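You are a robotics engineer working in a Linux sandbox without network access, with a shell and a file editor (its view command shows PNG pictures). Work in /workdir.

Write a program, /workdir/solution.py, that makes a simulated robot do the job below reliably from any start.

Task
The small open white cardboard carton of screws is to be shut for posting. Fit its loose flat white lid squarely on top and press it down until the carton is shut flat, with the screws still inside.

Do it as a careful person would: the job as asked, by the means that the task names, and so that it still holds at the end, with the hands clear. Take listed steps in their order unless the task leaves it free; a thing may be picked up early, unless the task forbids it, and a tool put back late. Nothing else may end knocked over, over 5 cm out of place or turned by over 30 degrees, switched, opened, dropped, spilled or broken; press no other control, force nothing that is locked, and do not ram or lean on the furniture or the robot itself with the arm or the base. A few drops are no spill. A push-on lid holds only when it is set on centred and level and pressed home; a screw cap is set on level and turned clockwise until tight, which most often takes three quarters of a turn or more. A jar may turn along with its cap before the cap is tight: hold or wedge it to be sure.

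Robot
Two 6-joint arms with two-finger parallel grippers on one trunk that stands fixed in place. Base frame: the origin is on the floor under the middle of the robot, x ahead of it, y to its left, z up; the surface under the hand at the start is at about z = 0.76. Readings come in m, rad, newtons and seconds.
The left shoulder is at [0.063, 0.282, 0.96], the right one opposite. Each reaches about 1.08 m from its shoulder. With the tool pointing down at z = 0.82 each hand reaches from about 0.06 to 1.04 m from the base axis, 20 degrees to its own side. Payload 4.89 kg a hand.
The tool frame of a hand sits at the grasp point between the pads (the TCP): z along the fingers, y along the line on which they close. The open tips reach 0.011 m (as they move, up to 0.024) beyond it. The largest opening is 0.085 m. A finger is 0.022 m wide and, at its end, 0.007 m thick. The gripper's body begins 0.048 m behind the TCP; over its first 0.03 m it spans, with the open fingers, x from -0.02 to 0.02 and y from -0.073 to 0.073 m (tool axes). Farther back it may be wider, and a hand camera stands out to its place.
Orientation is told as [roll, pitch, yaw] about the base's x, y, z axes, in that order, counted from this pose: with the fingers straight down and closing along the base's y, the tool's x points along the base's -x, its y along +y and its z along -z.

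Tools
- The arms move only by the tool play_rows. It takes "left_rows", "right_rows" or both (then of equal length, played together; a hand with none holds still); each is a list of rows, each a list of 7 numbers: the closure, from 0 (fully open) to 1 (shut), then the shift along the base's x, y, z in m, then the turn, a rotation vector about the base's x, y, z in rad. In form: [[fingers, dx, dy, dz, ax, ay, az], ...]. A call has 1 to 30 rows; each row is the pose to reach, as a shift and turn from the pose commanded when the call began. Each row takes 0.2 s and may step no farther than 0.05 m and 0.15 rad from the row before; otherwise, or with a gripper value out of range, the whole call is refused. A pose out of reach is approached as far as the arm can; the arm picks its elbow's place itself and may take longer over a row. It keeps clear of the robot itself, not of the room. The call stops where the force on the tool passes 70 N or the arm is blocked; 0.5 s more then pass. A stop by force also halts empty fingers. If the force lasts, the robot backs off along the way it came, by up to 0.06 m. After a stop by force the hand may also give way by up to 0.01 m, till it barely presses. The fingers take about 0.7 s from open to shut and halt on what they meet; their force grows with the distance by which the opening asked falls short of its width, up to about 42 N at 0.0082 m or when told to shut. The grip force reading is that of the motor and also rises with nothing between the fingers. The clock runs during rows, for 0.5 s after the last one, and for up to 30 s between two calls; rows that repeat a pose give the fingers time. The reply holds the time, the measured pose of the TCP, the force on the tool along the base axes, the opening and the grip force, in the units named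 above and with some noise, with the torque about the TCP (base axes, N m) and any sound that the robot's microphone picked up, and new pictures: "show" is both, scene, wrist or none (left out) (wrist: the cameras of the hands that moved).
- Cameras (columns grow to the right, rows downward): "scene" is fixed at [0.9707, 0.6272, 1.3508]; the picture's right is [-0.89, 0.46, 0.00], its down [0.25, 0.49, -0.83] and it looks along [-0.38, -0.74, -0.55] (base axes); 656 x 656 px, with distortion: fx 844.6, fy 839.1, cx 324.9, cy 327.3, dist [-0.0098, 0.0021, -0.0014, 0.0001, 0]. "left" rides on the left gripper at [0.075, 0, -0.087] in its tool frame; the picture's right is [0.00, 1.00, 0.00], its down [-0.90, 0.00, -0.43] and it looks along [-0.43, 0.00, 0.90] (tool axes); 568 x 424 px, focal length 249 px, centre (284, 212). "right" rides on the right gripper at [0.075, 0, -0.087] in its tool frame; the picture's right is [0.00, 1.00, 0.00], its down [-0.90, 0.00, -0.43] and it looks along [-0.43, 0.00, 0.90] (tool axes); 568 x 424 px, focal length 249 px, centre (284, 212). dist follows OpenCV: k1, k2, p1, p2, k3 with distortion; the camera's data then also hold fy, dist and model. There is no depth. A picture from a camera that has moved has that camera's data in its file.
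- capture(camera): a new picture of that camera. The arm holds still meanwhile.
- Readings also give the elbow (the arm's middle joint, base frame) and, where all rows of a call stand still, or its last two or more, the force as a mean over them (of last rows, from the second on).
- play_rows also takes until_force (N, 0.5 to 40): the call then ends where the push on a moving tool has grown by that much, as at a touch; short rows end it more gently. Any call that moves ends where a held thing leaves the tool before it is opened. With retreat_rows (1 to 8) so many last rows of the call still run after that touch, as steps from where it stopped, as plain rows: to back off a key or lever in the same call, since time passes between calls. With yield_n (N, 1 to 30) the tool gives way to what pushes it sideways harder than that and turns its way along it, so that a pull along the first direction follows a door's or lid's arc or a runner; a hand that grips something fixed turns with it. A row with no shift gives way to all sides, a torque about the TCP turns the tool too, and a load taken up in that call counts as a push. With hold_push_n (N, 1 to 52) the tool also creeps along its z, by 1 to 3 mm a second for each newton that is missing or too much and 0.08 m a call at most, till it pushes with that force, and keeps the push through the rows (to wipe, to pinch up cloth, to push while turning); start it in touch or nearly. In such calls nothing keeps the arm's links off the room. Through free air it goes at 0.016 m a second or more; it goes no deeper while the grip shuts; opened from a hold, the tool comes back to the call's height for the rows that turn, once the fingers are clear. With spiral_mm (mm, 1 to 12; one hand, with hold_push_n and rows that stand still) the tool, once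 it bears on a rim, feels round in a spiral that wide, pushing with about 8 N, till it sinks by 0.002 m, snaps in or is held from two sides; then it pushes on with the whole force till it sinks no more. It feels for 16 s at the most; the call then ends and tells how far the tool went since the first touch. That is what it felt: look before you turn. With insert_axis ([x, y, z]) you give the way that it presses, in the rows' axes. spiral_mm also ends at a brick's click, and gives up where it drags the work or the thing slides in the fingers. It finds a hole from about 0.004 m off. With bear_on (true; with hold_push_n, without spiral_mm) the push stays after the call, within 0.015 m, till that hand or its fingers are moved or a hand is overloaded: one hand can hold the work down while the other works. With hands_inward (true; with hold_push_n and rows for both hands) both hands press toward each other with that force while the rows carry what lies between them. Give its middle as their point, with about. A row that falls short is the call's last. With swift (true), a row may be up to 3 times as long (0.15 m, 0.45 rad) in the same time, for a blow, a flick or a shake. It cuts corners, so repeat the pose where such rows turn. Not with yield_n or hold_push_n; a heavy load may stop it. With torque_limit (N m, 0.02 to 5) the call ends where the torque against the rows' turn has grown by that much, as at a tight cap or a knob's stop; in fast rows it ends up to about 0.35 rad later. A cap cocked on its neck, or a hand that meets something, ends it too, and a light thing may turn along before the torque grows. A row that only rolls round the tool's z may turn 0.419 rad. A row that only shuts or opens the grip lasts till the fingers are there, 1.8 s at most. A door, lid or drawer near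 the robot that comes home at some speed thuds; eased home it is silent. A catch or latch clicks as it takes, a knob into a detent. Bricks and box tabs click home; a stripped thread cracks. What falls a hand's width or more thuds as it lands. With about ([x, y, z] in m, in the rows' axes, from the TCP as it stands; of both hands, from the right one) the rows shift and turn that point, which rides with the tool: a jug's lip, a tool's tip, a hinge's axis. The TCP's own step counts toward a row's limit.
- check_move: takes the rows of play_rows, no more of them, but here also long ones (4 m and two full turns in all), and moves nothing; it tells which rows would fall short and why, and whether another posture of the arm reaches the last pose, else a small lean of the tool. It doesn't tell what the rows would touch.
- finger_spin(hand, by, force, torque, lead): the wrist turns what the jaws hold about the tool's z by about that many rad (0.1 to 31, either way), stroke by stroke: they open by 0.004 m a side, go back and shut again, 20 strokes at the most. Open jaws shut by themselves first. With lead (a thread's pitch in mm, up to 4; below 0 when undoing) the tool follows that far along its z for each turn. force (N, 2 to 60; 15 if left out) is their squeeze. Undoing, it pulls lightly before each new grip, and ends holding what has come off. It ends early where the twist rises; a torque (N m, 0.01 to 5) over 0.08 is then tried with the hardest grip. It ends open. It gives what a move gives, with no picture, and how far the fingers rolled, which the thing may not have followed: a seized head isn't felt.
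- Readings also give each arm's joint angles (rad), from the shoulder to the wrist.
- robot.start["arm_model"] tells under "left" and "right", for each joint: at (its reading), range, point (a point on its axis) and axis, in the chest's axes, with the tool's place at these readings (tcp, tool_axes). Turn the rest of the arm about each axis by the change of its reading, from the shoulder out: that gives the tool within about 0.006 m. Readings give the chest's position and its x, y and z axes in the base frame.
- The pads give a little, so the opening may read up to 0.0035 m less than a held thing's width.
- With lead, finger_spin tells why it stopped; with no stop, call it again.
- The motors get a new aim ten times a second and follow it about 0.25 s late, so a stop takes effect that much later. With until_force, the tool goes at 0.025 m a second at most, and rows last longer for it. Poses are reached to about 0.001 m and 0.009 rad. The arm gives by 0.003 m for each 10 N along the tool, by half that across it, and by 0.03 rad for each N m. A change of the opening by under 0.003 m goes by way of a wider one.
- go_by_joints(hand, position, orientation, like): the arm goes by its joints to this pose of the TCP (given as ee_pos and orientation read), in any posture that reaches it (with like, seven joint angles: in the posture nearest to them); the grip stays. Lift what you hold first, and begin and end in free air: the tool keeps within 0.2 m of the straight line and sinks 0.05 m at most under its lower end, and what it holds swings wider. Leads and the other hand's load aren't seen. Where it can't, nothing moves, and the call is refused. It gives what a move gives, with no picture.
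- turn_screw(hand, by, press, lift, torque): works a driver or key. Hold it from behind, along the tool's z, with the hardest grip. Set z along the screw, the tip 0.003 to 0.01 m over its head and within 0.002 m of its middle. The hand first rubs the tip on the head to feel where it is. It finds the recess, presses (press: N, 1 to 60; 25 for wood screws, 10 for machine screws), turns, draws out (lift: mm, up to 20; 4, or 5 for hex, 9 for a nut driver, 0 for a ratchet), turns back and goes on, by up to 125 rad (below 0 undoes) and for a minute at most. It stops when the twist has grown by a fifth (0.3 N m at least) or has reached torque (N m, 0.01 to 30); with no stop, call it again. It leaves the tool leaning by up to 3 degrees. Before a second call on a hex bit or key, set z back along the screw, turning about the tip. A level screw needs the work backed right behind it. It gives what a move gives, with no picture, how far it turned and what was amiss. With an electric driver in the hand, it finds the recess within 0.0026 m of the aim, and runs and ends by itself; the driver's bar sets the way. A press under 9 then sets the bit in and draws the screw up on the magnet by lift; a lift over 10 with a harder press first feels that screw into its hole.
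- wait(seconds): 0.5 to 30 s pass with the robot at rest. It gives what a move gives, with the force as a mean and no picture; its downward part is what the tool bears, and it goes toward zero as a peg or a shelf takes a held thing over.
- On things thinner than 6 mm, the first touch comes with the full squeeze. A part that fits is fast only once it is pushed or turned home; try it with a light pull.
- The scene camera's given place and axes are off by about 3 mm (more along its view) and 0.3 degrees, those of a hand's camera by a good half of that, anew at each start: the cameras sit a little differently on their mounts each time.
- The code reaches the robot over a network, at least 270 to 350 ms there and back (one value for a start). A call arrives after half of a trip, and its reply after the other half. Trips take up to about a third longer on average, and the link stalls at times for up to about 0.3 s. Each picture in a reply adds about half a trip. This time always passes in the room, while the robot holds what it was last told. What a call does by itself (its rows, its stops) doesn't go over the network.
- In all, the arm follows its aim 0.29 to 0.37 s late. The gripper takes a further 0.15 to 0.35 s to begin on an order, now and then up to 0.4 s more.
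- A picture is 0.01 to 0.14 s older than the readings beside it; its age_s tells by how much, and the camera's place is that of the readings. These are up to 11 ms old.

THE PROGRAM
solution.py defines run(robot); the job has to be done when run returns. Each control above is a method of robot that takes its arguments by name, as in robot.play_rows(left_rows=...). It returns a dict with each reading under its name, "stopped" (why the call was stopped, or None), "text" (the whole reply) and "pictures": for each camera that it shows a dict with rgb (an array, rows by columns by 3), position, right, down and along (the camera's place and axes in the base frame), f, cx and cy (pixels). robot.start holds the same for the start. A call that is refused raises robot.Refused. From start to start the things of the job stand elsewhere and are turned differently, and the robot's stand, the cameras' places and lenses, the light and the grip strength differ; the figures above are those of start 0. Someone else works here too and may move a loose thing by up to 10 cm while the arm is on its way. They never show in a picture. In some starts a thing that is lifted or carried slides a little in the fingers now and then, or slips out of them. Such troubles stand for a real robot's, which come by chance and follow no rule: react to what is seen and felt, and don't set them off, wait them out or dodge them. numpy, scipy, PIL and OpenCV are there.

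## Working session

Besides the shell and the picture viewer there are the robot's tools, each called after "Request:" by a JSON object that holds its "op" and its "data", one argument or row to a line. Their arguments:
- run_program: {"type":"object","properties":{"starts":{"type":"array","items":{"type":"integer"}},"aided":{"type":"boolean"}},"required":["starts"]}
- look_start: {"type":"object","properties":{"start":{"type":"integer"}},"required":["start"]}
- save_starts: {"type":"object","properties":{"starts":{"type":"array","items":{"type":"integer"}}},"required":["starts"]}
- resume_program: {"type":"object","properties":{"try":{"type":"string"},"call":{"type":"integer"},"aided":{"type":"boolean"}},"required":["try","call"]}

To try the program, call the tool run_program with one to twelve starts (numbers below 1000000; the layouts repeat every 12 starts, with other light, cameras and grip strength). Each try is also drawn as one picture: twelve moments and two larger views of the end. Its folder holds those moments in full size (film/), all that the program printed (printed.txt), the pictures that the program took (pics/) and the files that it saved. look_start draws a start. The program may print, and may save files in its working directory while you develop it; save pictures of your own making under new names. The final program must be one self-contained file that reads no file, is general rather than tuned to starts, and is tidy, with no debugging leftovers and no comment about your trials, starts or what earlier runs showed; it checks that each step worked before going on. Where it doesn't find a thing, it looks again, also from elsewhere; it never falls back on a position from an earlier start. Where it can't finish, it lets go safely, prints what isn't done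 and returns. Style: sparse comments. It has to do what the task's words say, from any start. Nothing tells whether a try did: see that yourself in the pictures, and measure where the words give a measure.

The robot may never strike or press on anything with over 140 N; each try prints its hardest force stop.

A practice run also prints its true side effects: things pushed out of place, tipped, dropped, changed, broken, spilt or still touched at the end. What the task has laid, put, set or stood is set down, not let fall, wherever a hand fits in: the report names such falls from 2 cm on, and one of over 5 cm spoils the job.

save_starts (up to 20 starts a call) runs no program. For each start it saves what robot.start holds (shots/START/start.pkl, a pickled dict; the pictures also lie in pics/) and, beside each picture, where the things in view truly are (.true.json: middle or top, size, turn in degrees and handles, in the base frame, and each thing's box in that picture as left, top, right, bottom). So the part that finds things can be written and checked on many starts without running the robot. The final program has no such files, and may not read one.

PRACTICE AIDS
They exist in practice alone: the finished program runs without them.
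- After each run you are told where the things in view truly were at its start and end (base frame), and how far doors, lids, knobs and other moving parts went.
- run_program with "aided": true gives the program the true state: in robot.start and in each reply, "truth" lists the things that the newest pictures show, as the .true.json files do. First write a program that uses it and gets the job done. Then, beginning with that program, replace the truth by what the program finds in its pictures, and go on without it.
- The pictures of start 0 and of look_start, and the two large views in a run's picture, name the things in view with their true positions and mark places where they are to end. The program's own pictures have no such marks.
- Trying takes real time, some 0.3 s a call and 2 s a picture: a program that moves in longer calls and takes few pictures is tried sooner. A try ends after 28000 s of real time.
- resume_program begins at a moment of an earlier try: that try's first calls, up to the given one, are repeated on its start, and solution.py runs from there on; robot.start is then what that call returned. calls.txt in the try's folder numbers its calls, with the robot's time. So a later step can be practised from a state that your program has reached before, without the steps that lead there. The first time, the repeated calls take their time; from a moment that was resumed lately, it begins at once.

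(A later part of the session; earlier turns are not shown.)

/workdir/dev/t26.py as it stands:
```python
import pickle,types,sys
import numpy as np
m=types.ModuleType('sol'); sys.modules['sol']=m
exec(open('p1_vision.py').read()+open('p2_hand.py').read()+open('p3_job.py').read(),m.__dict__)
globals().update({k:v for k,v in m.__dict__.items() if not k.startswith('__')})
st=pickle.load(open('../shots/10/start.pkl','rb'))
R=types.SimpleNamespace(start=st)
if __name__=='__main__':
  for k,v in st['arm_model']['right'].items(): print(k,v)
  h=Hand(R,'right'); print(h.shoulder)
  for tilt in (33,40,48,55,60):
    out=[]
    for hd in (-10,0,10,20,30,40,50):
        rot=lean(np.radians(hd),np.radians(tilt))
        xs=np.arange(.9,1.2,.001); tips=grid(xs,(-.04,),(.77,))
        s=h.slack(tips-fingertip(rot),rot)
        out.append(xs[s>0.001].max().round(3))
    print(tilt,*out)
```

View /tmp/a.png

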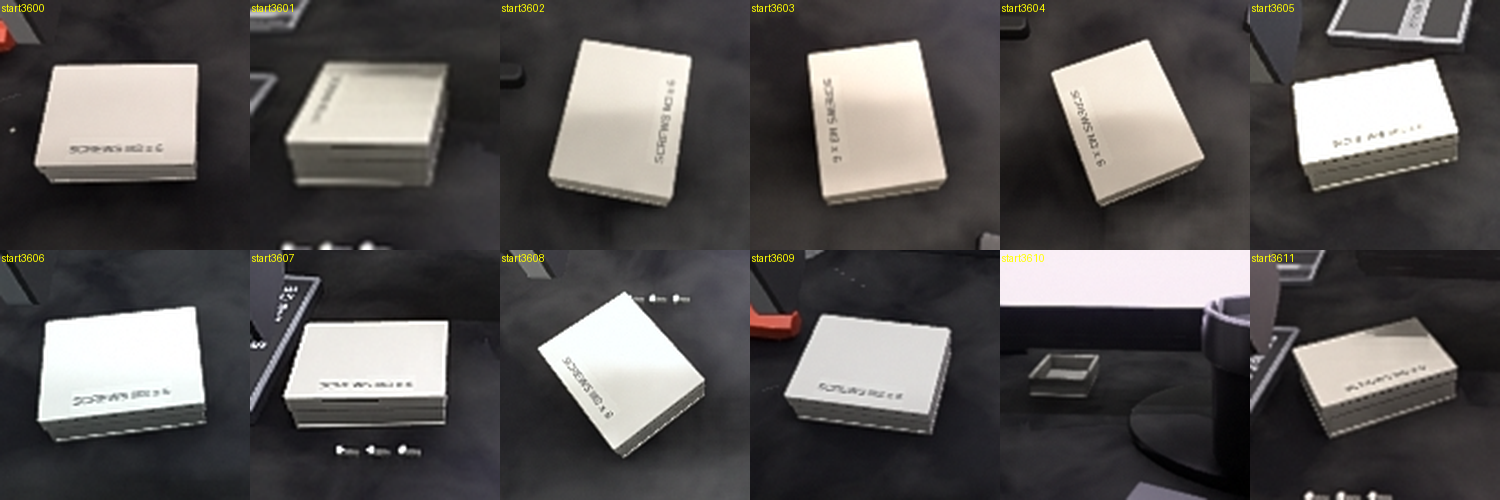

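```bash
cd /workdir; cmp solution.py dev/sol_023.py && echo same; wc -l solution.py; ls; ls -d runs/023* 2>/dev/null | head -20; cat dev/sm.sh; cat dev/ends.py
```

```text
same
880 solution.py
dev
pics
runs
shots
solution.py
start0
runs/023_start3600
runs/023_start3601
runs/023_start3602
runs/023_start3603
runs/023_start3604
runs/023_start3605
runs/023_start3606
runs/023_start3607
runs/023_start3608
runs/023_start3609
runs/023_start3610
runs/023_start3611
# sm.sh RUN : one line a try
for d in /workdir/runs/$1_*; do echo -n "$(basename $d): "; grep -o '^> [a-z_]*\( LID\| CARTON\)\?\|^< lift None\|^< pinch F\|^< place False\|^< press [TF]\|^< confirm F\|HEARD [a-z ,]*\|held thing left\|Traceback\|convey False\|blocked\|out of reach' $d/out.txt | sed 's/^> find LID/l/; s/^> find CARTON/c/; s/^> confirm/?/; s/^< confirm F/NO/; s/^> //; s/^< //' | tr '\n' ' '; echo; done
import sys,glob,json,numpy as np,cv2
from PIL import Image,ImageDraw
from t26 import *
ds=sorted(glob.glob(f'../runs/{sys.argv[1]}_*')); W=Image.new('RGB',(6*250,((len(ds)+5)//6)*250))
for i,d in enumerate(ds):
    f=sorted(glob.glob(d+'/pics/*.png'))[-1]; im=Image.open(f).convert('RGB')
    p=json.load(open(f[:-4]+'.json')); p['rgb']=np.array(im); v=View(p)
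    c=v.eye+v.axes[2]*(.777-v.eye[2])/v.axes[2][2]
    t=next((t for t in v.search(LID,c,.12,True) if t.rise>.008),None)
    if t:
        px=v.project(t.corners(.016)); m=px.mean(0); r=np.ptp(px,axis=0).max()*.75; fr=v.fit(t,True)
        print(d[12:],'rise %.1f tilt %.1f s%.2f'%(fr.rise*1000,np.degrees(fr.tilt),t.support),end=' | ')
    else: m,r=np.array([284,230]),70
    c=im.crop((m[0]-r,m[1]-r,m[0]+r,m[1]+r)).resize((250,250),Image.LANCZOS).rotate(180); ImageDraw.Draw(c).text((2,2),d[12:],fill='yellow'); W.paste(c,(i%6*250,i//6*250))
W.save('/tmp/a.png')
```

```bash
cd /workdir; sed -n 1,450p solution.py
```

```text
"""Shut the small screw carton: fit its loose lid squarely on top and press it home."""
from dataclasses import dataclass, replace
from itertools import product, zip_longest

import cv2
import numpy as np
from scipy.spatial.transform import Rotation as Rot

TABLE = 0.76
LID = np.array([0.062, 0.048, 0.0008])
CARTON = np.array([0.060, 0.046, 0.016])
WALL = 0.002
CARD = 0.0022  # the lid's thickness to the touch
OPEN = 0.085
FREE_X = 0.87  # nearer than this and above FREE_Z the hands move unguarded
FREE_Z = 0.88
ROUNDS = 40
UP = np.array([0.0, 0.0, 1.0])
TOOL_DOWN = Rot.from_euler("y", np.pi)


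def lean(yaw, tilt=0.0):
    """Orientation of a hand that heads along yaw, its fingers tilted forward."""
    return Rot.from_euler("ZY", [yaw, -tilt])


def wrap(angle, period=2 * np.pi):
    return (angle + period / 2) % period - period / 2


def at_height(point, z):
    return np.array([point[0], point[1], z])


def backed(pos, rot, rise):
    """The place that a hand comes to by drawing back along its fingers until it is so much higher."""
    axis = rot.apply(UP)
    return pos + rise * axis / axis[2]


def apart(a, b):
    return np.linalg.norm((a - b)[..., :2], axis=-1)


def grid(xs, ys, zs=(0.0,)):
    return np.array(list(product(xs, ys, zs)), float)


def tip_length(width):
    """How far the fingertips reach beyond the TCP at this opening."""
    return float(np.interp(width, [0.0, 0.03, 0.048, 0.056, 0.062, 0.070, 0.085],
                           [0.0238, 0.0232, 0.0212, 0.0197, 0.0184, 0.0161, 0.0107]))


def fingertip(rot, width=0.0):
    """From the TCP to the lowest edge of fingers that are upright or tilted forward."""
    return rot.apply([-0.011, 0, -tip_length(width)])


# ---------------------------------------------------------------- seeing

@dataclass
class Thing:
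    """The top face of the lid or the rim of the carton; its own x is the long side."""
    size: np.ndarray
    pos: np.ndarray
    rot: Rot
    support: float = 0.0
    seen: float = 0.0

    @property
    def yaw(self):
        x = self.rot.apply([1, 0, 0])
        return float(np.arctan2(x[1], x[0]))

    @property
    def tilt(self):
        return float(np.arccos(min(1.0, self.rot.apply(UP)[2])))

    @property
    def rise(self):
        return self.pos[2] - self.size[2] - TABLE

    @property
    def perched(self):
        """Whether it lies level at the height of the carton's rim."""
        return abs(self.rise - CARTON[2]) < 0.005 and self.tilt < 0.1

    def hold(self, side):
        """Point, heading and width of a hold on the long (0) or short (1) edges, toward their low end."""
        along, across = self.rot.as_matrix().T[[side, 1 - side]]
        heading = np.arctan2(along[1], along[0])
        width = self.size[1 - side] * abs(across @ lean(heading).apply([0, 1, 0]))
        return self.pos - np.clip(0.05 * along[2], -0.012, 0.012) * along, heading, width

    def world(self, local):
        return self.pos + local @ self.rot.as_matrix().T

    def corners(self, depth):
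        a, b = self.size[:2] / 2
        return self.world(grid((-a, a), (-b, b), (0, -depth)))

    def matches(self, other, distance, angle):
        return apart(self.pos, other.pos) < distance and abs(wrap(self.yaw - other.yaw, np.pi)) < angle

    def gap(self, points):
        """Level distance of points from the outline, below zero inside it."""
        local = (points - self.pos) @ lean(self.yaw).as_matrix()
        return (np.abs(local[..., :2]) - self.size[:2] / 2).max(-1)


def outline(size, inset=0.0, count=16):
    """Points on the four sides of a rectangle, and their outward normals."""
    half = size[:2] / 2 - inset
    points, normals = np.zeros((4, count, 3)), np.zeros((4, count, 3))
    for side, (axis, sign) in enumerate(product((0, 1), (1, -1))):
        points[side, :, axis] = sign * half[axis]
        points[side, :, 1 - axis] = np.linspace(-1, 1, count) * (half[1 - axis] - 0.003)
        normals[side, :, axis] = sign
    return points.reshape(-1, 3), normals.reshape(-1, 3)


class View:
    """A picture, sampled at points of the base frame."""

    def __init__(self, picture):
        self.picture = picture
        self.eye = np.array(picture["position"], float)
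        self.axes = np.array([picture[k] for k in ("right", "down", "along")], float)
        self.rgb = np.asarray(picture["rgb"], np.float32)
        self.white = cv2.GaussianBlur(self.rgb.min(2), (0, 0), 0.6)
        self.clear = np.ones(self.white.shape, np.float32)

    def project(self, points):
        p = self.picture
        cam = (points - self.eye) @ self.axes.T
        depth = np.maximum(cam[..., 2], 1e-3)
        x, y = np.clip(cam[..., 0] / depth, -4, 4), np.clip(cam[..., 1] / depth, -4, 4)
        if p.get("dist") is not None:
            k1, k2, p1, p2, k3 = p["dist"]
            r = x * x + y * y
            radial = 1 + np.minimum(r, 2) * (k1 + np.minimum(r, 2) * (k2 + np.minimum(r, 2) * k3))
            x, y = (x * radial + 2 * p1 * x * y + p2 * (r + 2 * x * x),
                    y * radial + 2 * p2 * x * y + p1 * (r + 2 * y * y))
        return np.stack([x * p["f"] + p["cx"], y * p.get("fy", p["f"]) + p["cy"]], -1) - 0.5

    def hide(self, points, margin=0):
        hull = cv2.convexHull(np.round(self.project(points)).astype(np.int32))
        cv2.fillConvexPoly(self.clear, hull, 0)
        cv2.polylines(self.clear, [hull], True, 0, 2 * margin + 1)

    def sample(self, points, image=None):
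        """Values at a two-dimensional array of points, and which of them are in sight."""
        pixels = self.project(points).astype(np.float32)
        image = self.white if image is None else image
        values = cv2.remap(image, pixels, None, cv2.INTER_LINEAR, borderMode=cv2.BORDER_REPLICATE)
        return values, cv2.remap(self.clear, pixels, None, cv2.INTER_LINEAR) > 0.99

    def plan(self, centre, half, step=0.001):
        """The picture as seen from above on the level plane through centre."""
        x, y = np.meshgrid(*[np.arange(-round(half / step), round(half / step) + 1) * step] * 2)
        return self.sample(centre + np.stack([x, y, np.zeros_like(x)], -1))

    def pixel(self, point):
        return np.linalg.norm(point - self.eye) / self.picture["f"]

    def rectangles(self, size, centre, half, count):
        """The best matches of a bright outline of this size, level at centre's height."""
        image, sight = self.plan(centre, half)
        image = np.log(cv2.GaussianBlur(image, (0, 0), 0.7) + 15)
        image[~sight] = np.nan
        middle = len(image) // 2
        reach = int(middle * 1.2)
        hits = []
        for degrees in range(0, 90, 5):
            warp = cv2.getRotationMatrix2D((middle, middle), degrees, 1)
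            warp[:, 2] += reach - middle
            turned = cv2.warpAffine(image, warp, (2 * reach + 1,) * 2, borderValue=np.nan)
            scores = np.zeros((2,) + turned.shape, np.float32)
            for axis, sign in product((0, 1), (1, -1)):
                step = np.roll(turned, sign, axis) - np.roll(turned, -2 * sign, axis)
                edge = np.clip(step / 0.4, -0.2, 1)
                cv2.patchNaNs(edge, 0.3)
                edge = cv2.dilate(edge, np.ones((1, 3) if axis else (3, 1)))
                for quarter in (0, 1):
                    across, along = np.round(size[:2] * 1000).astype(int)[::1 if axis != quarter else -1]
                    line = cv2.blur(edge, (1, along - 3) if axis else (along - 3, 1))
                    scores[quarter] += np.roll(line, -sign * (across // 2), axis) / 4
            for quarter, _ in product((0, 1), range(count)):
                _, score, _, peak = cv2.minMaxLoc(scores[quarter])
                cv2.circle(scores[quarter], peak, 20, 0, -1)
                yaw = np.radians(degrees)
                shift = lean(yaw).apply([peak[0] - reach, peak[1] - reach, 0]) / 1000
                hits.append((score, centre + shift, yaw + quarter * np.pi / 2))
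        found = []
        for score, pos, yaw in sorted(hits, key=lambda hit: -hit[0]):
            if score > 0.5 and all(apart(pos, t.pos) > 0.012 or abs(wrap(yaw - t.yaw, np.pi)) > 1
                                   for t in found):
                found.append(Thing(size, pos, lean(yaw), score))
                if len(found) == count:
                    break
        return found

    def edges(self, thing, points, normals, span):
        """Offsets along the normals to a clear step from light to dark; wide spans favour inner steps."""
        offsets = np.linspace(-span, span, 61)
        values, sight = self.sample(thing.world(points[:, None] + offsets[:, None] * normals[:, None]))
        width = max(1.0, 0.4 * self.pixel(thing.pos) / (span / 30))
        values = cv2.GaussianBlur(values, (0, 1), width, borderType=cv2.BORDER_REPLICATE)
        fall = -np.gradient(values, axis=1) * self.pixel(thing.pos) / (span / 30)
        inner = fall[:, 1:-1]
        peaks = ((inner >= fall[:, :-2]) & (inner > fall[:, 2:]) & (inner > 5)
                 & (inner > 0.55 * inner.max(1, keepdims=True)))
        best = np.where(peaks, np.abs(offsets[1:-1] + span - WALL), np.inf).argmin(1) + 1
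        a, b, c = (fall[np.arange(len(points)), best + k] for k in (-1, 0, 1))
        fine = 0.5 * (a - c) / np.minimum(a - 2 * b + c, -1e-6)
        visible = sight[:, 20:41].all(1)
        return offsets[best] + fine.clip(-1, 1) * span / 30, peaks.any(1) & visible, visible

    def fit(self, thing, free=False, spans=(0.005, 0.003, 0.002)):
        """Lay the thing's outline on the edges in the picture; its height and tilt may be free."""
        points, normals = outline(thing.size)
        outer = len(points)
        pixel = self.pixel(thing.pos)
        if thing.size is CARTON and pixel < 0.0009:
            inner_points, inner_normals = outline(CARTON, WALL)
            points, normals = np.vstack([points, inner_points]), np.vstack([normals, -inner_normals])
        unknowns = np.array([1, 1, free, 30 * free, 30 * free, 30, not free], float)  # shift, turn, bloom
        for span in np.maximum(spans, 2.5 * pixel):
            rays = points - thing.rot.inv().apply(self.eye - thing.pos)
            across = normals - UP * ((normals * rays).sum(1) / rays[:, 2])[:, None]  # square to the line of sight
            across /= np.linalg.norm(across, axis=1, keepdims=True)
            offsets, found, visible = self.edges(thing, points, across, span)
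            found[outer:] &= span < 1.2 * WALL
            slopes = np.hstack([across, np.cross(points, across), np.ones((len(points), 1))]) * unknowns
            weights = found * 1.0
            for scale in np.geomspace(span / 2, 0.4 * pixel, 6):
                change = np.linalg.solve((slopes.T * weights) @ slopes + np.diag([0.02] * 6 + [2.0]),
                                         slopes.T @ (weights * offsets))
                misses = offsets - slopes @ change
                weights = found / (1 + (misses / scale) ** 2) ** 2
            change *= unknowns
            thing = replace(thing, pos=thing.world(change[:3]), rot=thing.rot * Rot.from_rotvec(change[3:6]))
        on_edge = found & (np.abs(misses) + max(0.0, abs(change[6]) - 0.6 * pixel) < 0.0002 + 0.6 * pixel)
        return replace(thing, support=on_edge[:outer].sum() / max(1, visible[:outer].sum()),
                       seen=visible[:outer].mean())

    def tones(self, thing):
        """Brightness of the border, how much darker it gets just inside, and the ground around."""
        def ring(inset):
            values, sight = self.sample(thing.world(outline(thing.size, inset)[0])[None])
            return np.where(sight, values, np.nan)[0]
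        border = np.fmax(ring(0.001), ring(0.0018))
        inside = np.fmin(ring(0.004), ring(0.006))
        return (np.nanmedian(border), np.nanpercentile(inside / (border + 1), 35),
                np.nanpercentile(ring(-0.008), 35))

    def likeness(self, thing):
        """From 0 to 1: how much a fitted outline is like the lid (evenly white) or the carton (a light rim)."""
        if thing.seen < 0.5 or thing.support < 0.7 or thing.rise < -0.004 or thing.tilt > 0.6:
            return 0.0
        border, inside, ground = self.tones(thing)
        least = max(120, 1.8 * ground) if thing.size is LID and thing.rise < CARTON[2] / 2 else max(50, 1.5 * ground)
        if not (border > least and (inside > 0.88 if thing.size is LID else inside < 0.86)):
            return 0.0
        return thing.support * thing.seen * (1.0 if thing.tilt < 1e-4 and border > 130 else 0.9)

    def search(self, size, centre, half, raised=False):
        """Things of this size round centre, the likeliest first; with raised, also lying on something."""
        def likely(things):
            return sorted(filter(self.likeness, things), key=self.likeness, reverse=True)

        def seeds(rise):
            return self.rectangles(size, at_height(centre, TABLE + size[2] + rise), half, 3 if rise else 8)

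        starts = seeds(0) + (seeds(CARTON[2]) if raised and size is LID else [])
        found = likely(map(self.fit, starts))
        if raised and not (found and found[0].support > 0.88):
            found = likely(found + [self.fit(seed, True, (0.008, 0.005, 0.003, 0.002))
                                    for seed in starts + seeds(CARTON[2] / 2)])
        return found


class Bench:
    """What the hand cameras last saw of the bench top: 0 where it is bare, 1 where something lies."""
    CENTRE, HALF, STEP = np.array([0.8, 0.0, TABLE]), 0.5, 0.002

    def __init__(self):
        self.ticks = np.arange(-round(self.HALF / self.STEP), round(self.HALF / self.STEP) + 1) * self.STEP
        self.cells = self.CENTRE + np.stack(np.meshgrid(self.ticks, self.ticks, 0.0), -1)[:, :, 0]
        self.taken = np.full(self.cells.shape[:2], 0.3, np.float32)

    def add(self, view):
        shade = np.log(cv2.GaussianBlur(view.rgb, (0, 0), 1.0) + 12)
        edges = cv2.morphologyEx(shade, cv2.MORPH_GRADIENT, np.ones((3, 3))).max(2) > 0.25
        marks, sight = view.sample(self.cells, np.float32(edges | (view.white > 140)))
        marks = cv2.morphologyEx(cv2.medianBlur(marks, 3), cv2.MORPH_CLOSE, np.ones((9, 9)))
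        sight &= apart(self.cells, view.eye) < 1.8 * (view.eye[2] - TABLE)
        self.taken[sight] = marks[sight]

    def clutter(self, points, radius, ignore=()):
        """The share of the bench that is taken within radius of each point."""
        taken = self.taken.copy()
        for thing in ignore:
            taken[thing.gap(self.cells) < 0.004 + thing.size[2]] = 0
        disc = cv2.getStructuringElement(cv2.MORPH_ELLIPSE, (2 * round(radius / self.STEP) + 1,) * 2)
        index = np.round((points - self.cells[0, 0]) / self.STEP).astype(int).clip(0, len(taken) - 1)
        return cv2.filter2D(taken, -1, disc / disc.sum())[index[..., 1], index[..., 0]]


# ---------------------------------------------------------------- moving

class Hand:
    """One arm with its gripper and camera."""

    def __init__(self, robot, side):
        self.robot, self.side, self.reply = robot, side, robot.start
        self.sign = 1 if side == "left" else -1
        self.aim, self.aim_rot = self.pos, self.rot
        self.opening = OPEN
        self.heard = ""
        model = robot.start["arm_model"][side]
        self.shoulder = np.add(model["point"][0], robot.start["chest position"])
        self.mount = np.zeros(7)  # the camera's shift, turn and change of focal length
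        self.calibrated = False

    def reading(self, name):
        return np.array(self.reply[f"{self.side}_{name}"], float)

    @property
    def pos(self):
        return self.reading("ee_pos")

    @property
    def rot(self):
        return Rot.from_euler("xyz", self.reading("orientation"))

    @property
    def heading(self):
        return self.rot.as_euler("ZYX")[0]

    @property
    def laden(self):
        return self.reading("width") - self.opening > 0.0007

    def slack(self, pos, rot=lean(0)):
        """How much farther the arm could stretch at these places of the TCP."""
        axis = rot.apply(-UP)
        wrist = pos - 0.242 * axis - self.shoulder
        radius = np.hypot(wrist[..., 0], wrist[..., 1])
        plane = np.arctan2(wrist[..., 1], wrist[..., 0]) + self.sign * np.arcsin(np.minimum(0.134 / radius, 1))
        pitch = np.arctan2(axis[0] * np.cos(plane) + axis[1] * np.sin(plane), -axis[2])
        out = np.sqrt(np.maximum(radius ** 2 - 0.134 ** 2, 0)) - 0.1 * np.cos(pitch)
        return 0.817 - np.hypot(out, wrist[..., 2] - 0.1 * np.sin(pitch))

    def play(self, poses, openings=(), **options):
        """Run through the poses in one call; False if it was stopped or fell short."""
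        rows = [np.r_[np.clip(1 - opening / OPEN, 0, 1), pos - self.aim,
                      (rot * self.aim_rot.inv()).as_rotvec()].tolist()
                for (pos, rot), opening in zip_longest(poses, openings, fillvalue=self.opening)]
        self.reply = self.robot.play_rows(**{f"{self.side}_rows": rows}, **options)
        self.heard += str(self.reply.get("heard") or "")
        stopped = (self.reply["stopped"] or any("out of reach" in name for name in self.reply)
                   or np.linalg.norm(self.pos - poses[-1][0]) > 0.02)
        self.aim, self.aim_rot = (self.pos, self.rot) if stopped else poses[-1]
        return not stopped

    def move(self, path, rot=None, step=0.04, guard=None):
        """Go to a place, or along several, while turning to rot; False if stopped."""
        path = np.vstack([self.aim, path])
        lengths = np.r_[0, np.cumsum(np.linalg.norm(np.diff(path, axis=0), axis=1) + 1e-9)]
        first = self.aim_rot.as_euler("ZYX")
        turn = (self.aim_rot if rot is None else rot).as_euler("ZYX") - first
        count = int(np.ceil(max(lengths[-1] / step, np.linalg.norm(turn) / 0.14)))
        poses = [(np.array([np.interp(share * lengths[-1], lengths, path[:, k]) for k in range(3)]),
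                  Rot.from_euler("ZYX", first + share * turn)) for share in np.arange(1, count + 1) / count]
        options = {"until_force": guard} if guard else {}
        poses += [] if guard else poses[-1:]
        return all(self.play(poses[k:k + 22], **options) for k in range(0, len(poses), 22))

    def go(self, pos, rot=None):
        """Move, feeling the way wherever something may stand in it."""
        free = pos[0] <= FREE_X + 0.001 and pos[2] >= FREE_Z - 0.001
        return self.move(pos, rot, step=0.04 if free else 0.01, guard=None if free else 5.0)

    def withdraw(self):
        """Draw back along the fingers into free air."""
        if self.aim[2] < FREE_Z - 0.001 or self.aim[0] > FREE_X + 0.001:
            back = backed(self.aim, self.aim_rot, max(0.0, FREE_Z - self.aim[2]))
            end = np.minimum(back, [FREE_X, 1, 2])
            if not self.move([back, end], step=0.016):
                self.move(end, step=0.016)

    def approach(self, pos, rot):
        """Come in from free air along the fingers."""
        entry = backed(pos, rot, FREE_Z - pos[2])
        return (self.go(np.minimum(entry, [FREE_X, 1, 2]), rot)
                and (entry[0] <= FREE_X or self.go(entry)) and self.go(pos))

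    def park(self):
        self.withdraw()
        place = np.array([0.5, 0.42 * self.sign, 1.05])
        if np.linalg.norm(place - self.aim) > 0.01:
            self.move([at_height(self.aim, max(self.aim[2], 0.95)), place], lean(0))

    def settle(self, pos, rot):
        """Go to a pose and take out what the joints' play leaves over."""
        moved = self.move(pos, rot, step=0.01)
        for _ in range(3):
            miss, twist = pos - self.pos, rot * self.rot.inv()
            if not moved or (np.abs(miss).max() < 0.0006 and twist.magnitude() < 0.009):
                break
            moved = self.move(self.aim + 0.7 * miss, Rot.from_rotvec(0.7 * twist.as_rotvec()) * self.aim_rot)
        return moved

    def touch(self, depth, force=3.0, step=0.002):
        """Sink by up to depth; True if something was met."""
        self.move(self.aim - depth * UP, step=step, guard=force)
        return "force" in (self.reply["stopped"] or "")

    def grip(self, opening, slowly=False):
        openings = np.interp(np.arange(1, 10), [0, 6], [self.opening, opening]) if slowly else [opening]
        self.opening = opening
        return self.play([(self.aim, self.aim_rot)] * len(openings), openings)

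    def set_down(self):
        """Lower what the fingers hold until it rests on something, and let go."""
        if self.laden:
            self.touch((self.aim + fingertip(self.aim_rot, self.opening))[2] - TABLE + 0.002)
        self.grip(min(OPEN, self.opening + 0.014))

    def look(self):
        """A new picture, with the camera's mount corrected and the gripper masked."""
        picture = dict(self.robot.capture(camera=self.side)["pictures"][self.side])
        tool = self.rot * TOOL_DOWN
        picture["position"] = picture["position"] + tool.apply(self.mount[:3])
        for name in ("right", "down", "along"):
            picture[name] = Rot.from_rotvec(tool.apply(self.mount[3:6])).apply(np.array(picture[name]))
        picture.update({name: picture[name] * (1 + self.mount[6]) for name in ("f", "fy") if name in picture})
        view = View(picture)
        width = float(self.reading("width"))
        half, tip = width / 2, tip_length(width)
        pad = grid((-0.011, 0.011), (half, half + 0.0075), (tip, tip - 0.038))
        back = np.vstack([grid((-0.007, 0.007), (half + 0.004, half + 0.011), (tip - 0.008,)),
                          grid((-0.008, 0.008), (half + 0.004, half + 0.02), (tip - 0.04,))])
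        links = np.vstack([grid((-0.014, 0.016), (half, half + 0.03), (tip - 0.044,)),
                           grid((-0.02, 0.018), (0.002, 0.072), (-0.085,))])
        body = grid((-0.03, 0.02), (0, 0.035), (-0.052, -0.085))
        for part, sign in product((pad, back, links, body), (1, -1)):
            view.hide(self.pos + tool.apply(part * [1, sign, 1]), 3 if self.calibrated else 7)
```

```bash
cd /workdir; sed -n 450,900p solution.py
```

```text
            view.hide(self.pos + tool.apply(part * [1, sign, 1]), 3 if self.calibrated else 7)
        return view

    def calibrate(self, sightings):
        """Work out the camera's mount and lens from several looks at one thing at rest."""
        ends = grid((-0.03, 0.03), (0,))
        first = sightings[0][2].world(ends)
        rows, misses = [np.diag([500] * 3 + [300] * 3 + [60] + [0] * 3)], [np.zeros(10)]
        for rot, view, thing in sightings:
            axes = (rot * TOOL_DOWN).as_matrix()
            for end in thing.world(ends):
                ray = end - view.eye
                level = (np.eye(3) - np.outer(ray / ray[2], UP))[:2] / 0.0003
                rows.append(level @ np.column_stack([
                    -axes, np.cross(ray, axes.T).T, view.axes[:2].T @ view.axes[:2] @ ray,
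                    np.eye(3)[:, :2], np.cross(UP, end - thing.pos)]))
                misses.append(level @ (end - first[apart(first, end).argmin()]))
        rows, misses = np.vstack(rows), np.concatenate(misses)
        change = np.linalg.lstsq(rows, misses, rcond=None)[0]
        if np.abs(rows @ change - misses)[10:].max() < 5:
            self.mount += change[:7]
            self.calibrated = True


@dataclass
class Grasp:
    """A hold on the carton; tips leads from its top's middle to the fingertips, in the axes of the heading."""
    hand: Hand
    heading: float
    tilt: float
    skew: float
    tips: np.ndarray
    width: float
    shallow: bool

    def pose(self, middle, turn=None):
        """The pose for taking the carton here, or for holding it here after a turn; closing takes out the skew."""
        rot = lean(self.heading + (self.skew if turn is None else turn), self.tilt)
        return middle + lean(self.heading + (turn or 0.0)).apply(self.tips) - fingertip(rot, self.width), rot


def overhang(pos, rot):
    """How far the hand's body reaches toward the tall things at the back of the bench."""
    body = np.vstack([grid((-0.02, 0.02), (-0.05, 0.05), (0.05,)), grid((0.05, -0.09), (-0.03, 0.03), (0.08,)),
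                      grid((-0.045, 0.045), (-0.045, 0.045), (0.16,))])
    return np.maximum(0.0, pos[..., 0] + rot.apply(body)[:, 0].max() - FREE_X - 0.06)


# ---------------------------------------------------------------- the job

class Unfinished(Exception):
    pass


class Job:
    def __init__(self, robot):
        self.robot = robot
        self.hands = [Hand(robot, "right"), Hand(robot, "left")]
        self.worker = self.hands[0]
        self.bench = Bench()
        self.lid = self.carton = self.home = None
        self.lid_misses = np.zeros(2)
        self.carton_misses = self.calibrations = self.placings = 0
        self.blocked = np.zeros(3)  # where the hand could not get at the carton
        self.closed = False
        self.dice = np.random.default_rng(0)

    def use(self, hand):
        for other in self.hands:
            if other is not hand:
                other.park()
        hand.withdraw()
        return hand

    def survey(self, hand):
        view = hand.look()
        self.bench.add(view)
        return view

    def inspect(self, point):
        """Look at a place from above, or from a stand-off if it lies far out."""
        near = point[1] * self.worker.sign > -0.22
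        hand = self.use(next(h for h in self.hands if (h is self.worker) == near))
        for share in np.linspace(0, 1.6, 17):
            pos, rot = np.array([point[0] - 0.14 * share, point[1], FREE_Z]), lean(0, 0.44 * share)
            if pos[0] <= FREE_X and hand.slack(pos, rot) > 0.015:
                break
        hand.opening = OPEN
        hand.go(np.minimum(pos, [FREE_X, 1, 2]), rot)
        return self.survey(hand)

    def leads(self, size, last):
        """Places to look at: where the thing last was, what the scene camera suggests, the whole bench."""
        def hints(reply):
            return [t.pos for t in View(reply["pictures"]["scene"]).search(size, Bench.CENTRE, 0.38)[:3]]

        yield from [last.pos] if last else hints(self.robot.start)
        for hand in self.hands:
            hand.park()
        yield from hints(self.robot.capture(camera="scene"))
        yield from grid((0.98, 0.8, 0.62), (0.0, -0.12, 0.12, -0.26, 0.26))

    def confirm(self, thing):
        """A look from aside tells the real thing from a look-alike at another height."""
        view = self.inspect(thing.pos + [0, 0.05 * self.worker.sign, 0])
        again = view.fit(thing)
        return view.likeness(again) > 0 and again.matches(thing, 0.0025, 0.06)

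    def find(self, size, last):
        doubted = []
        for guess in self.leads(size, last):
            for _ in range(3):
                view = self.inspect(guess)
                thing = next((t for t in view.search(size, guess, 0.15, raised=True)
                              if sum(apart(t.pos, pos) < 0.03 for pos in doubted) < 2), None)
                if not thing:
                    break
                if apart(thing.pos, guess) < 0.03:
                    plain = view.likeness(thing) > 0.9 and thing.tilt < 0.01 and self.within_reach(thing)
                    if plain or (thing.seen > 0.9 and thing.support > 0.8 and self.confirm(thing)):
                        return thing
                    doubted.append(thing.pos)
                guess = thing.pos
        raise Unfinished(f"the {'lid' if size is LID else 'open carton'} was not found")

    def calibrate(self):
        hand, sightings = self.use(self.worker), []
        self.calibrations += 1
        base = np.array([min(self.lid.pos[0], FREE_X - 0.02), self.lid.pos[1], FREE_Z])
        for x, y, z, yaw in ((0, 0.15, 0, 0), (-0.06, 0.02, 0, 1.5), (0, 0, 0.09, 0), (-0.03, -0.07, 0, -0.9)):
            hand.go(base + [x, y * hand.sign, z], lean(yaw * hand.sign))
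            view = self.survey(hand)
            lid = view.fit(self.lid, spans=(0.009, 0.004, 0.002))
            if view.likeness(lid) > 0.6:
                sightings.append((hand.rot, view, lid))
        if len(sightings) > 2:
            hand.calibrate(sightings)

    def within_reach(self, thing):
        """Whether the worker can get over the thing with its fingers straight down."""
        margin = 0.006 if thing.size is CARTON else 0.0
        return (thing.pos[0] + margin < FREE_X + 0.025
                and self.worker.slack(at_height(thing.pos, TABLE + 0.05)) - margin > 0.016)

    def free_spots(self, thing, other):
        """Places where the worker can handle a thing, and what each costs."""
        spots = grid(np.arange(0.55, FREE_X - 0.015, 0.01), np.arange(-0.35, 0.35, 0.01), (TABLE,))
        slack = self.worker.slack(spots + 0.05 * UP)
        own = [thing] if thing.tilt < 0.05 and thing.rise < 0.004 else []
        costs = (30 * self.bench.clutter(spots, 0.04, own) + 6 * self.bench.clutter(spots, 0.055, own)
                 + 10 * np.maximum(0.0, 0.035 - slack) + apart(spots, thing.pos))
        usable = (slack > 0.028) & (other.gap(spots) > 0.06)
        return spots[usable] + thing.size[2] * UP, costs[usable]

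    def convey(self, hand, goal, rot, ignore):
        """Take a low load to the goal, round what lies on the bench; False if stopped."""
        middle = (hand.aim + goal) / 2
        vias = middle + grid(*[np.arange(-5, 6) * 0.02] * 2)
        slack = min(0.02, hand.slack(middle, hand.aim_rot)) - 1e-6
        vias = vias[(vias[:, 0] <= max(FREE_X, middle[0])) & (hand.slack(vias, hand.aim_rot) > slack)]
        cost = 0.05 * apart(vias, middle)
        for end in (hand.aim, goal):
            clutter = self.bench.clutter(np.linspace(end, vias, 15), 0.042, ignore)
            cost += apart(vias, end) * (1 + 25 * clutter.mean(0))
        return hand.move([vias[np.argmin(cost)], goal], rot, step=0.012, guard=8.0)

    def grasps(self, top):
        """Ways to take the carton at its near end: by a wall while it is open, or across its width."""
        styles = [(side, False) for side in ((1, -1) if top.size is CARTON else (0,))] + [(0, True)]
        angles = np.radians([(0, 0), (20, 0), (33, 0), (45, 0), (48, 0), (48, 16), (48, -16)])
        for hand, quarter, (side, shallow), (tilt, skew) in product(self.hands, range(4), styles, angles):
            length, across = top.size[quarter % 2], top.size[1 - quarter % 2]
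            depth = 0.013 if shallow else 0.0095
            bite = 0.003 + 0.02 * abs(skew) if shallow else 0.007 + depth * np.tan(tilt)
            tips = np.array([bite - length / 2, side * (across - WALL) / 2, -depth])
            yield Grasp(hand, wrap(top.yaw + quarter * np.pi / 2), tilt, skew, tips, WALL if side else across, shallow)

    def strain(self, grasp, middles, turn=None):
        """What it costs to hold the carton so at these places; infinite out of reach."""
        pos, rot = grasp.pose(middles, turn)
        heading = abs(rot.as_euler("ZYX")[0])
        slack = np.minimum(grasp.hand.slack(pos, rot), grasp.hand.slack(backed(pos, rot, 0.09), rot))
        possible = (slack > 0.001) & (heading < (1.0 if grasp.tilt > 0.5 else 1.7))
        cramped = apart(middles, self.blocked + [0.01, 0, 0]) < 0.029
        cost = (10 * overhang(pos, rot) + 5 * np.maximum(0.0, 0.03 - slack) + 0.1 * (grasp.tilt + heading)
                + 2 * abs(grasp.skew) + 1.5 * (grasp.shallow != cramped))
        if grasp.tilt > 0.5 and possible.any():
            cost += self.bench.clutter(pos + rot.apply([-0.09, 0, 0.09]), 0.038, [self.lid])  # the low camera
        return np.where(possible, cost + 0.1 * self.carton_misses * self.dice.random(), np.inf)

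    def shift(self, top, grasp, goal, turn):
        """Carry the carton to the goal and set it down; its top where it should then be."""
        hand = self.use(grasp.hand)
        (pos, rot), (end, end_rot) = grasp.pose(top.pos), grasp.pose(goal, turn)
        hand.opening = min(OPEN, grasp.width + 0.016 + 0.02 * abs(grasp.skew))
        if not (hand.approach(backed(pos, rot, 0.018), rot) and hand.move(pos, step=0.003, guard=3.0)):
            self.carton_misses += 1
            self.blocked = top.pos
            return top
        hand.grip(max(0.0, grasp.width - 0.004))
        if not (hand.laden and hand.move(backed(pos, rot, 0.018), step=0.005)
                and self.convey(hand, backed(end, end_rot, 0.018), end_rot, [top, self.home or top])
                and hand.move(end + 0.003 * UP, step=0.005, guard=4.0)):
            self.carton_misses += 1
        hand.set_down()
        pos, _ = grasp.pose(goal, hand.heading - grasp.heading)
        return replace(top, pos=goal + at_height(hand.pos - pos, 0))

    def fetch(self):
        """Bring the open carton to where the lid can be set on from above."""
        carton = self.carton
        cost, grasp = min(((self.strain(g, carton.pos) + 0.05 * (g.hand is not self.worker), g)
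                           for g in self.grasps(carton)), key=lambda option: option[0])
        if np.isinf(cost) or self.carton_misses > 10:
            raise Unfinished("the carton is out of reach")
        if grasp.shallow:  # too weak for carrying, good for drawing it out
            self.carton = self.shift(carton, grasp, carton.pos - [0.025, 0, 0], 0.0)
        else:
            turn = -grasp.heading if grasp.tilt > 0.5 else 0.0
            spots, costs = self.free_spots(carton, self.lid)
            costs += 2 * self.strain(grasp, spots, turn) + 0.5 * apart(spots, self.lid.pos)
            self.carton = self.shift(carton, grasp, spots[np.argmin(costs)], turn)
        if not self.home and apart(self.carton.pos, carton.pos) > 0.005:
            self.home = carton

    def put_back(self):
        """Return the shut carton to where it was fetched from."""
        lid, home = self.lid, self.home
        turn = wrap(home.yaw - lid.yaw, np.pi)
        spots = home.pos + grid(np.arange(-7, 4) * 0.004, np.arange(-4, 5) * 0.004, (LID[2],))
        options = [(self.strain(g, lid.pos) + self.strain(g, spots, turn) + 25 * apart(spots, home.pos), g)
                   for g in self.grasps(lid)]
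        costs, grasp = min(options, key=lambda option: option[0].min())
        if np.isinf(costs.min()) or self.carton_misses > 14:
            raise Unfinished("it could not be carried there")
        self.lid = self.shift(lid, grasp, spots[np.argmin(costs)], turn)

    def drag(self):
        """Slide the lid with a fingertip to where it can be picked up."""
        lid, self.lid_misses[:] = self.lid, 0
        spots, costs = self.free_spots(lid, self.carton)
        clutter = self.bench.clutter(np.linspace(lid.pos, spots, 12), 0.036, [lid]).mean(0)
        costs += 300 * clutter * apart(spots, lid.pos)
        way = at_height(spots[np.argmin(costs + (apart(spots, lid.pos) < 0.02))] - lid.pos, 0)
        points = lid.world(grid((-0.018, 0, 0.018), (-0.011, 0, 0.011)))
        point = points[np.argmin(apart(points, lid.pos + 0.012 * way / np.linalg.norm(way)) + 5 * points[:, 2])]
        options = []
        for hand, tilt in product(self.hands, np.radians([10, 20, 33, 42])):
            rot = lean(0, tilt)
            pos = point - fingertip(rot)
            if min(hand.slack(pos, rot), hand.slack(pos + way, rot)) > 0.008:
                cost = 10 * overhang(pos, rot) + 0.1 * tilt + 0.2 * (hand is not self.worker)
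                options.append((cost, hand, pos, rot))
        if not options:
            raise Unfinished("the lid is out of reach")
        _, hand, pos, rot = min(options, key=lambda option: option[0])
        self.use(hand).opening = 0.0
        if hand.approach(pos + 0.02 * UP, rot) and hand.touch(0.026 + lid.rise):
            hand.move(hand.aim - 0.0015 * UP)
            hand.move(hand.aim + way, step=0.005, guard=15.0)
            self.lid = replace(lid, pos=lid.pos + at_height(hand.pos - pos, 0))

    def held(self, view, expected):
        """The lid in the worker's fingers, or None; its height is known better by feel than by sight."""
        seeds = [expected] + view.rectangles(LID, expected.pos, 0.06, 1)
        lid = max((view.fit(seed, free=True) for seed in seeds), key=lambda thing: thing.support)
        error = lid.pos[2] - expected.pos[2]
        if lid.support < 0.7 or abs(error) > 0.008:
            return None
        ray = lid.pos - view.eye
        return replace(lid, pos=lid.pos - ray / ray[2] * np.clip(error, -0.002, 0.002))

    def pinch(self, side):
        """Close upright fingers on the lid's long (0) or short (1) edges; False if they don't get there."""
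        hand, lid = self.use(self.worker), self.lid
        point, heading, width = lid.hold(side)
        heading = min((h for h in wrap(heading + np.array([0, np.pi])) if abs(h) < 1.8),
                      key=lambda h: abs(h - wrap(self.carton.hold(side)[1], np.pi)))
        hand.opening = width + 0.008
        tip = tip_length(hand.opening)
        if not hand.approach(at_height(point, lid.pos[2] + tip + 0.02), lean(heading)):
            return False
        lid = hand.look().fit(lid)
        if lid.support < 0.7:
            return False
        point, seen, width = lid.hold(side)
        hand.settle(at_height(point, lid.pos[2] + tip + 0.02), lean(heading + wrap(seen - heading, np.pi)))
        if hand.touch(0.0215 if lid.perched else 0.027 + lid.rise):
            if hand.pos[2] - tip > point[2] + 0.003:
                return False
            hand.move(hand.aim - 0.006 * UP)  # keeps the tips on the bench while they close
        hand.grip(width - 0.0018, slowly=True)  # a hard squeeze would spring the thin card out
        self.lid = lid
        return True

    def lift(self):
        """Raise the pinched lid above the rim's height; the lid as it hangs in the fingers, or None."""
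        hand, start = self.worker, self.worker.pos
        above = at_height(hand.aim, start[2] + (0.009 if self.lid.perched else 0.025))
        if not any(hand.move(above, step=0.005) for _ in range(3)):
            return None
        return self.held(hand.look(), replace(self.lid, pos=self.lid.pos + hand.pos - start))

    def hover(self, lid, ahead=0.0):
        """Hold the lid in line over the carton, or somewhat ahead; the lid as then seen, and the picture."""
        hand, carton = self.worker, self.carton
        start, start_rot = hand.pos, hand.rot
        turns = wrap(carton.yaw - lid.yaw, np.pi) + np.array([0, np.pi, -np.pi])
        turn = min(turns[np.abs(hand.heading + turns) < (1.9 if ahead else 2.3)], key=abs)
        rot = lean(hand.heading + turn)
        goal = carton.pos + rot.apply([ahead, 0, 0.01]) - lean(turn).apply(lid.pos - start)
        if not ahead or self.convey(hand, goal, rot, [self.lid, carton]):
            hand.settle(goal, rot)
        moved = hand.rot * start_rot.inv()
        view = hand.look()
        return self.held(view, replace(lid, pos=hand.pos + moved.apply(lid.pos - start), rot=moved * lid.rot)), view

    def place(self, lid):
        """Set the held lid on the rim; False if either of them is not where it should be."""
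        hand = self.worker
        lid, view = self.hover(lid, ahead=0.016)
        if not lid:
            return False
        view.hide(lid.corners(0.006), 4)
        rim = view.fit(self.carton, spans=(0.003, 0.002, 0.002))
        if rim.seen < 0.15 or rim.support < 0.84 or not rim.matches(self.carton, 0.004, 0.05):
            return False
        self.carton = rim
        for _ in range(3):
            lid, _ = self.hover(lid)
            if not lid or lid.matches(rim, 0.0012, 0.015):
                break
        if not (lid and lid.matches(rim, 0.0025, 0.04)):
            return False
        hand.heard = ""
        hand.move(hand.aim + (rim.pos[2] + 0.0032 - lid.pos[2]) * UP, step=0.003)
        hand.grip(hand.opening + 0.01)
        self.lid = lid
        self.placings += 1
        return True

    def lay_aside(self):
        """Set down on a free spot whatever may still be between the worker's fingers."""
        hand = self.worker
        if hand.laden:
            spots, costs = self.free_spots(self.lid, self.carton)
            self.convey(hand, at_height(spots[np.argmin(costs)], hand.aim[2]), None, [self.lid, self.carton])
        hand.set_down()
        self.lid = replace(self.lid, pos=at_height(hand.pos, self.lid.pos[2]))

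    def set_on(self):
        """Try to lay the lid on the carton; a leaning lid is taken by its level pair of edges and laid flat first."""
        slopes = np.abs(self.lid.rot.as_matrix()[2, 1::-1])
        side = int(np.argmin(60 * slopes + self.lid_misses + [0, 3.5]))
        if not self.pinch(side):
            self.lid_misses[side] += 2
            return
        held = self.lift()
        if held:
            self.lid_misses[:] = 0
        else:
            self.lid_misses[side] += 1
        if not (held and held.tilt < 0.15 and self.place(held)):
            self.lay_aside()

    def press(self):
        """Press the lid home with closed fingers; True if it snapped in and lies flat."""
        hand = self.use(self.worker)
        hand.opening = 0.0
        flat = at_height(self.lid.pos, self.carton.pos[2] + CARD + tip_length(0))
        if not (hand.approach(flat + 0.008 * UP, lean(0)) and hand.touch(0.013)):
            return False
        proud = hand.pos[2] - flat[2]
        for force in (15.0, 30.0):
            hand.touch(0.018, force, step=0.001)
            left = hand.pos[2] - flat[2]
            snapped = "snap" in hand.heard or max(0.0, left) + 0.0008 < proud < 0.002
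            if snapped and left < 0.001:
                break
        return snapped and left < 0.002

    def advance(self):
        """Look at how things lie and take the next step; True once nothing is left to do."""
        lid = self.lid = self.find(LID, self.lid)
        self.closed = self.closed and lid.rise > CARTON[2] / 2
        if self.closed:
            if not self.home or lid.matches(self.home, 0.035, 0.3):
                return True
            self.put_back()
            return False
        if not (self.worker.calibrated and self.within_reach(lid)):
            self.worker = max(self.hands, key=lambda hand: hand.slack(lid.pos))
            if not self.worker.calibrated and self.calibrations < 4:
                self.calibrate()
                return False
        covered = self.carton and lid.rise > 0.004 and (apart(lid.pos, self.carton.pos) < 0.065 or lid.tilt > 0.15)
        if covered:
            self.home = self.home or self.carton
        if lid.perched:
            if not self.carton or apart(lid.pos, self.carton.pos) > 0.04:
                self.carton = Thing(CARTON, at_height(lid.pos, TABLE + CARTON[2]), lid.rot)
            leeway = min(0.005, 0.0025 + 0.0005 * self.placings)
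            self.closed = lid.matches(self.carton, leeway, 18 * leeway) and self.within_reach(lid) and self.press()
            if self.closed:
                return False
        elif not covered:
            carton = self.carton = self.find(CARTON, self.carton)
            if carton.tilt > 0.07 or carton.rise > 0.006 or not self.within_reach(carton):
                self.fetch()
                return False
        if self.lid_misses.sum() > 7 or not self.within_reach(lid):
            self.drag()
        else:
            self.set_on()
        return False

    def clear_hands(self):
        for hand in self.hands:
            if hand.laden and hand.aim[2] < FREE_Z - 0.02:
                hand.set_down()
            hand.park()


def run(robot):
    job = Job(robot)
    try:
        if not any(job.advance() for _ in range(ROUNDS)):
            raise Unfinished("too many attempts failed")
    except (Unfinished, robot.Refused) as reason:
        print(f"The carton is {'shut, but not back in its place' if job.closed else 'not shut'}: {reason}")
    job.clear_hands()
```

```bash
cd /workdir/runs; ls 023_start3602 023_start3602/pics; for d in 023_*; do echo "$d $(wc -l < $d/calls.txt) calls; $(ls $d/pics/*.png | wc -l) pics; printed: $(cat $d/printed.txt | head -c 200)"; done; cat 023_start3602/calls.txt | cut -c1-150
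```

```text
023_start3602:
calls.txt
film
film.png
pics
printed.txt
solution.py

023_start3602/pics:
000_left.json
000_left.png
000_right.json
000_right.png
000_scene.json
000_scene.png
004_right.json
004_right.png
006_right.json
006_right.png
009_right.json
009_right.png
011_right.json
011_right.png
014_right.json
014_right.png
016_right.json
016_right.png
019_right.json
019_right.png
023_right.json
023_right.png
031_right.json
031_right.png
034_right.json
034_right.png
039_right.json
039_right.png
041_right.json
041_right.png
045_right.json
045_right.png
055_right.json
055_right.png
057_right.json
057_right.png
062_right.json
062_right.png
066_right.json
066_right.png
074_right.json
074_right.png
081_right.json
081_right.png
083_right.json
083_right.png
089_right.json
089_right.png
098_right.json
098_right.png
023_start3600 106 calls; 29 pics; printed: 
023_start3601 81 calls; 21 pics; printed: 
023_start3602 78 calls; 25 pics; printed: 
023_start3603 43 calls; 16 pics; printed: 
023_start3604 81 calls; 25 pics; printed: 
023_start3605 83 calls; 21 pics; printed: 
023_start3606 78 calls; 21 pics; printed: 
023_start3607 77 calls; 21 pics; printed: 
023_start3608 78 calls; 21 pics; printed: 
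023_start3609 97 calls; 26 pics; printed: 
023_start3610 52 calls; 23 pics; printed: The carton is not shut: the carton is out of reach
023_start3611 79 calls; 21 pics; printed: 
1 2.4 s play_rows
2 5.2 s play_rows
3 5.5 s capture
4 7.9 s play_rows
5 8.2 s capture
6 11.8 s play_rows
7 12.1 s capture
8 15.6 s play_rows
9 15.9 s capture
10 18.7 s play_rows
11 19.0 s capture
12 21.8 s play_rows
13 22.1 s capture
14 25.4 s play_rows
15 25.7 s capture
16 29.6 s play_rows
17 33.8 s play_rows
18 34.1 s capture
19 35.7 s play_rows
20 39.2 s play_rows
21 40.6 s play_rows
22 43.5 s play_rows
23 46.1 s play_rows
24 46.4 s capture
25 53.3 s play_rows
26 53.7 s capture
27 55.5 s play_rows
28 57.7 s play_rows
29 59.9 s play_rows
30 60.2 s capture
31 62.3 s play_rows
32 62.6 s capture
33 65.1 s play_rows
34 69.2 s play_rows
35 69.5 s capture
36 71.1 s play_rows
37 72.5 s play_rows
38 76.0 s play_rows
39 77.3 s play_rows
40 80.3 s play_rows
41 82.9 s play_rows
42 83.2 s capture
43 87.4 s play_rows
44 87.7 s capture
45 89.5 s play_rows
46 91.7 s play_rows
47 93.3 s play_rows
48 93.6 s capture
49 95.6 s play_rows
50 99.0 s play_rows
51 99.4 s capture
52 100.9 s play_rows
53 102.3 s play_rows
54 105.5 s play_rows
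55 110.0 s play_rows
56 111.6 s play_rows
57 111.9 s capture
58 113.7 s play_rows
59 115.0 s play_rows
60 116.4 s play_rows
61 117.8 s play_rows
62 119.2 s play_rows
63 119.5 s capture
64 121.3 s play_rows
65 121.6 s capture
66 123.5 s play_rows
67 125.2 s play_rows
68 127.5 s play_rows
69 129.1 s play_rows
70 129.5 s capture
71 132.1 s play_rows
72 135.9 s play_rows
73 138.1 s play_rows
74 141.5 s play_rows
75 143.7 s play_rows
76 145.8 s play_rows
77 146.1 s capture
78 150.8 s play_rows
```

```bash
cd /workdir/dev; cat > sheet.py <<'E'
import sys,glob
from PIL import Image,ImageDraw
rows=[]
for s in sys.argv[1:]:
    fs=[f for f in sorted(glob.glob(f'../runs/{s}/pics/*.png')) if '/000_' not in f][6:]
    rows+= [(s,fs[i:i+8]) for i in range(0,len(fs),8)]
W=Image.new('RGB',(8*230,len(rows)*172))
for j,(s,fs) in enumerate(rows):
    for i,f in enumerate(fs):
        c=Image.open(f).convert('RGB').crop((124,110,444,350)).resize((230,172)); ImageDraw.Draw(c).text((2,2),s[9:]+' '+f.split('/')[-1][:-4],fill='yellow'); W.paste(c,(i*230,j*172))
W.save('/tmp/'+'b'+sys.argv[1][-2:]+'.png')
E
python3 sheet.py 023_start3600 023_start3602 023_start3604; python3 sheet.py 023_start3609 023_start3610 023_start3605; ls /tmp/b*.png
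```

```text
/tmp/b00.png
/tmp/b09.png
```

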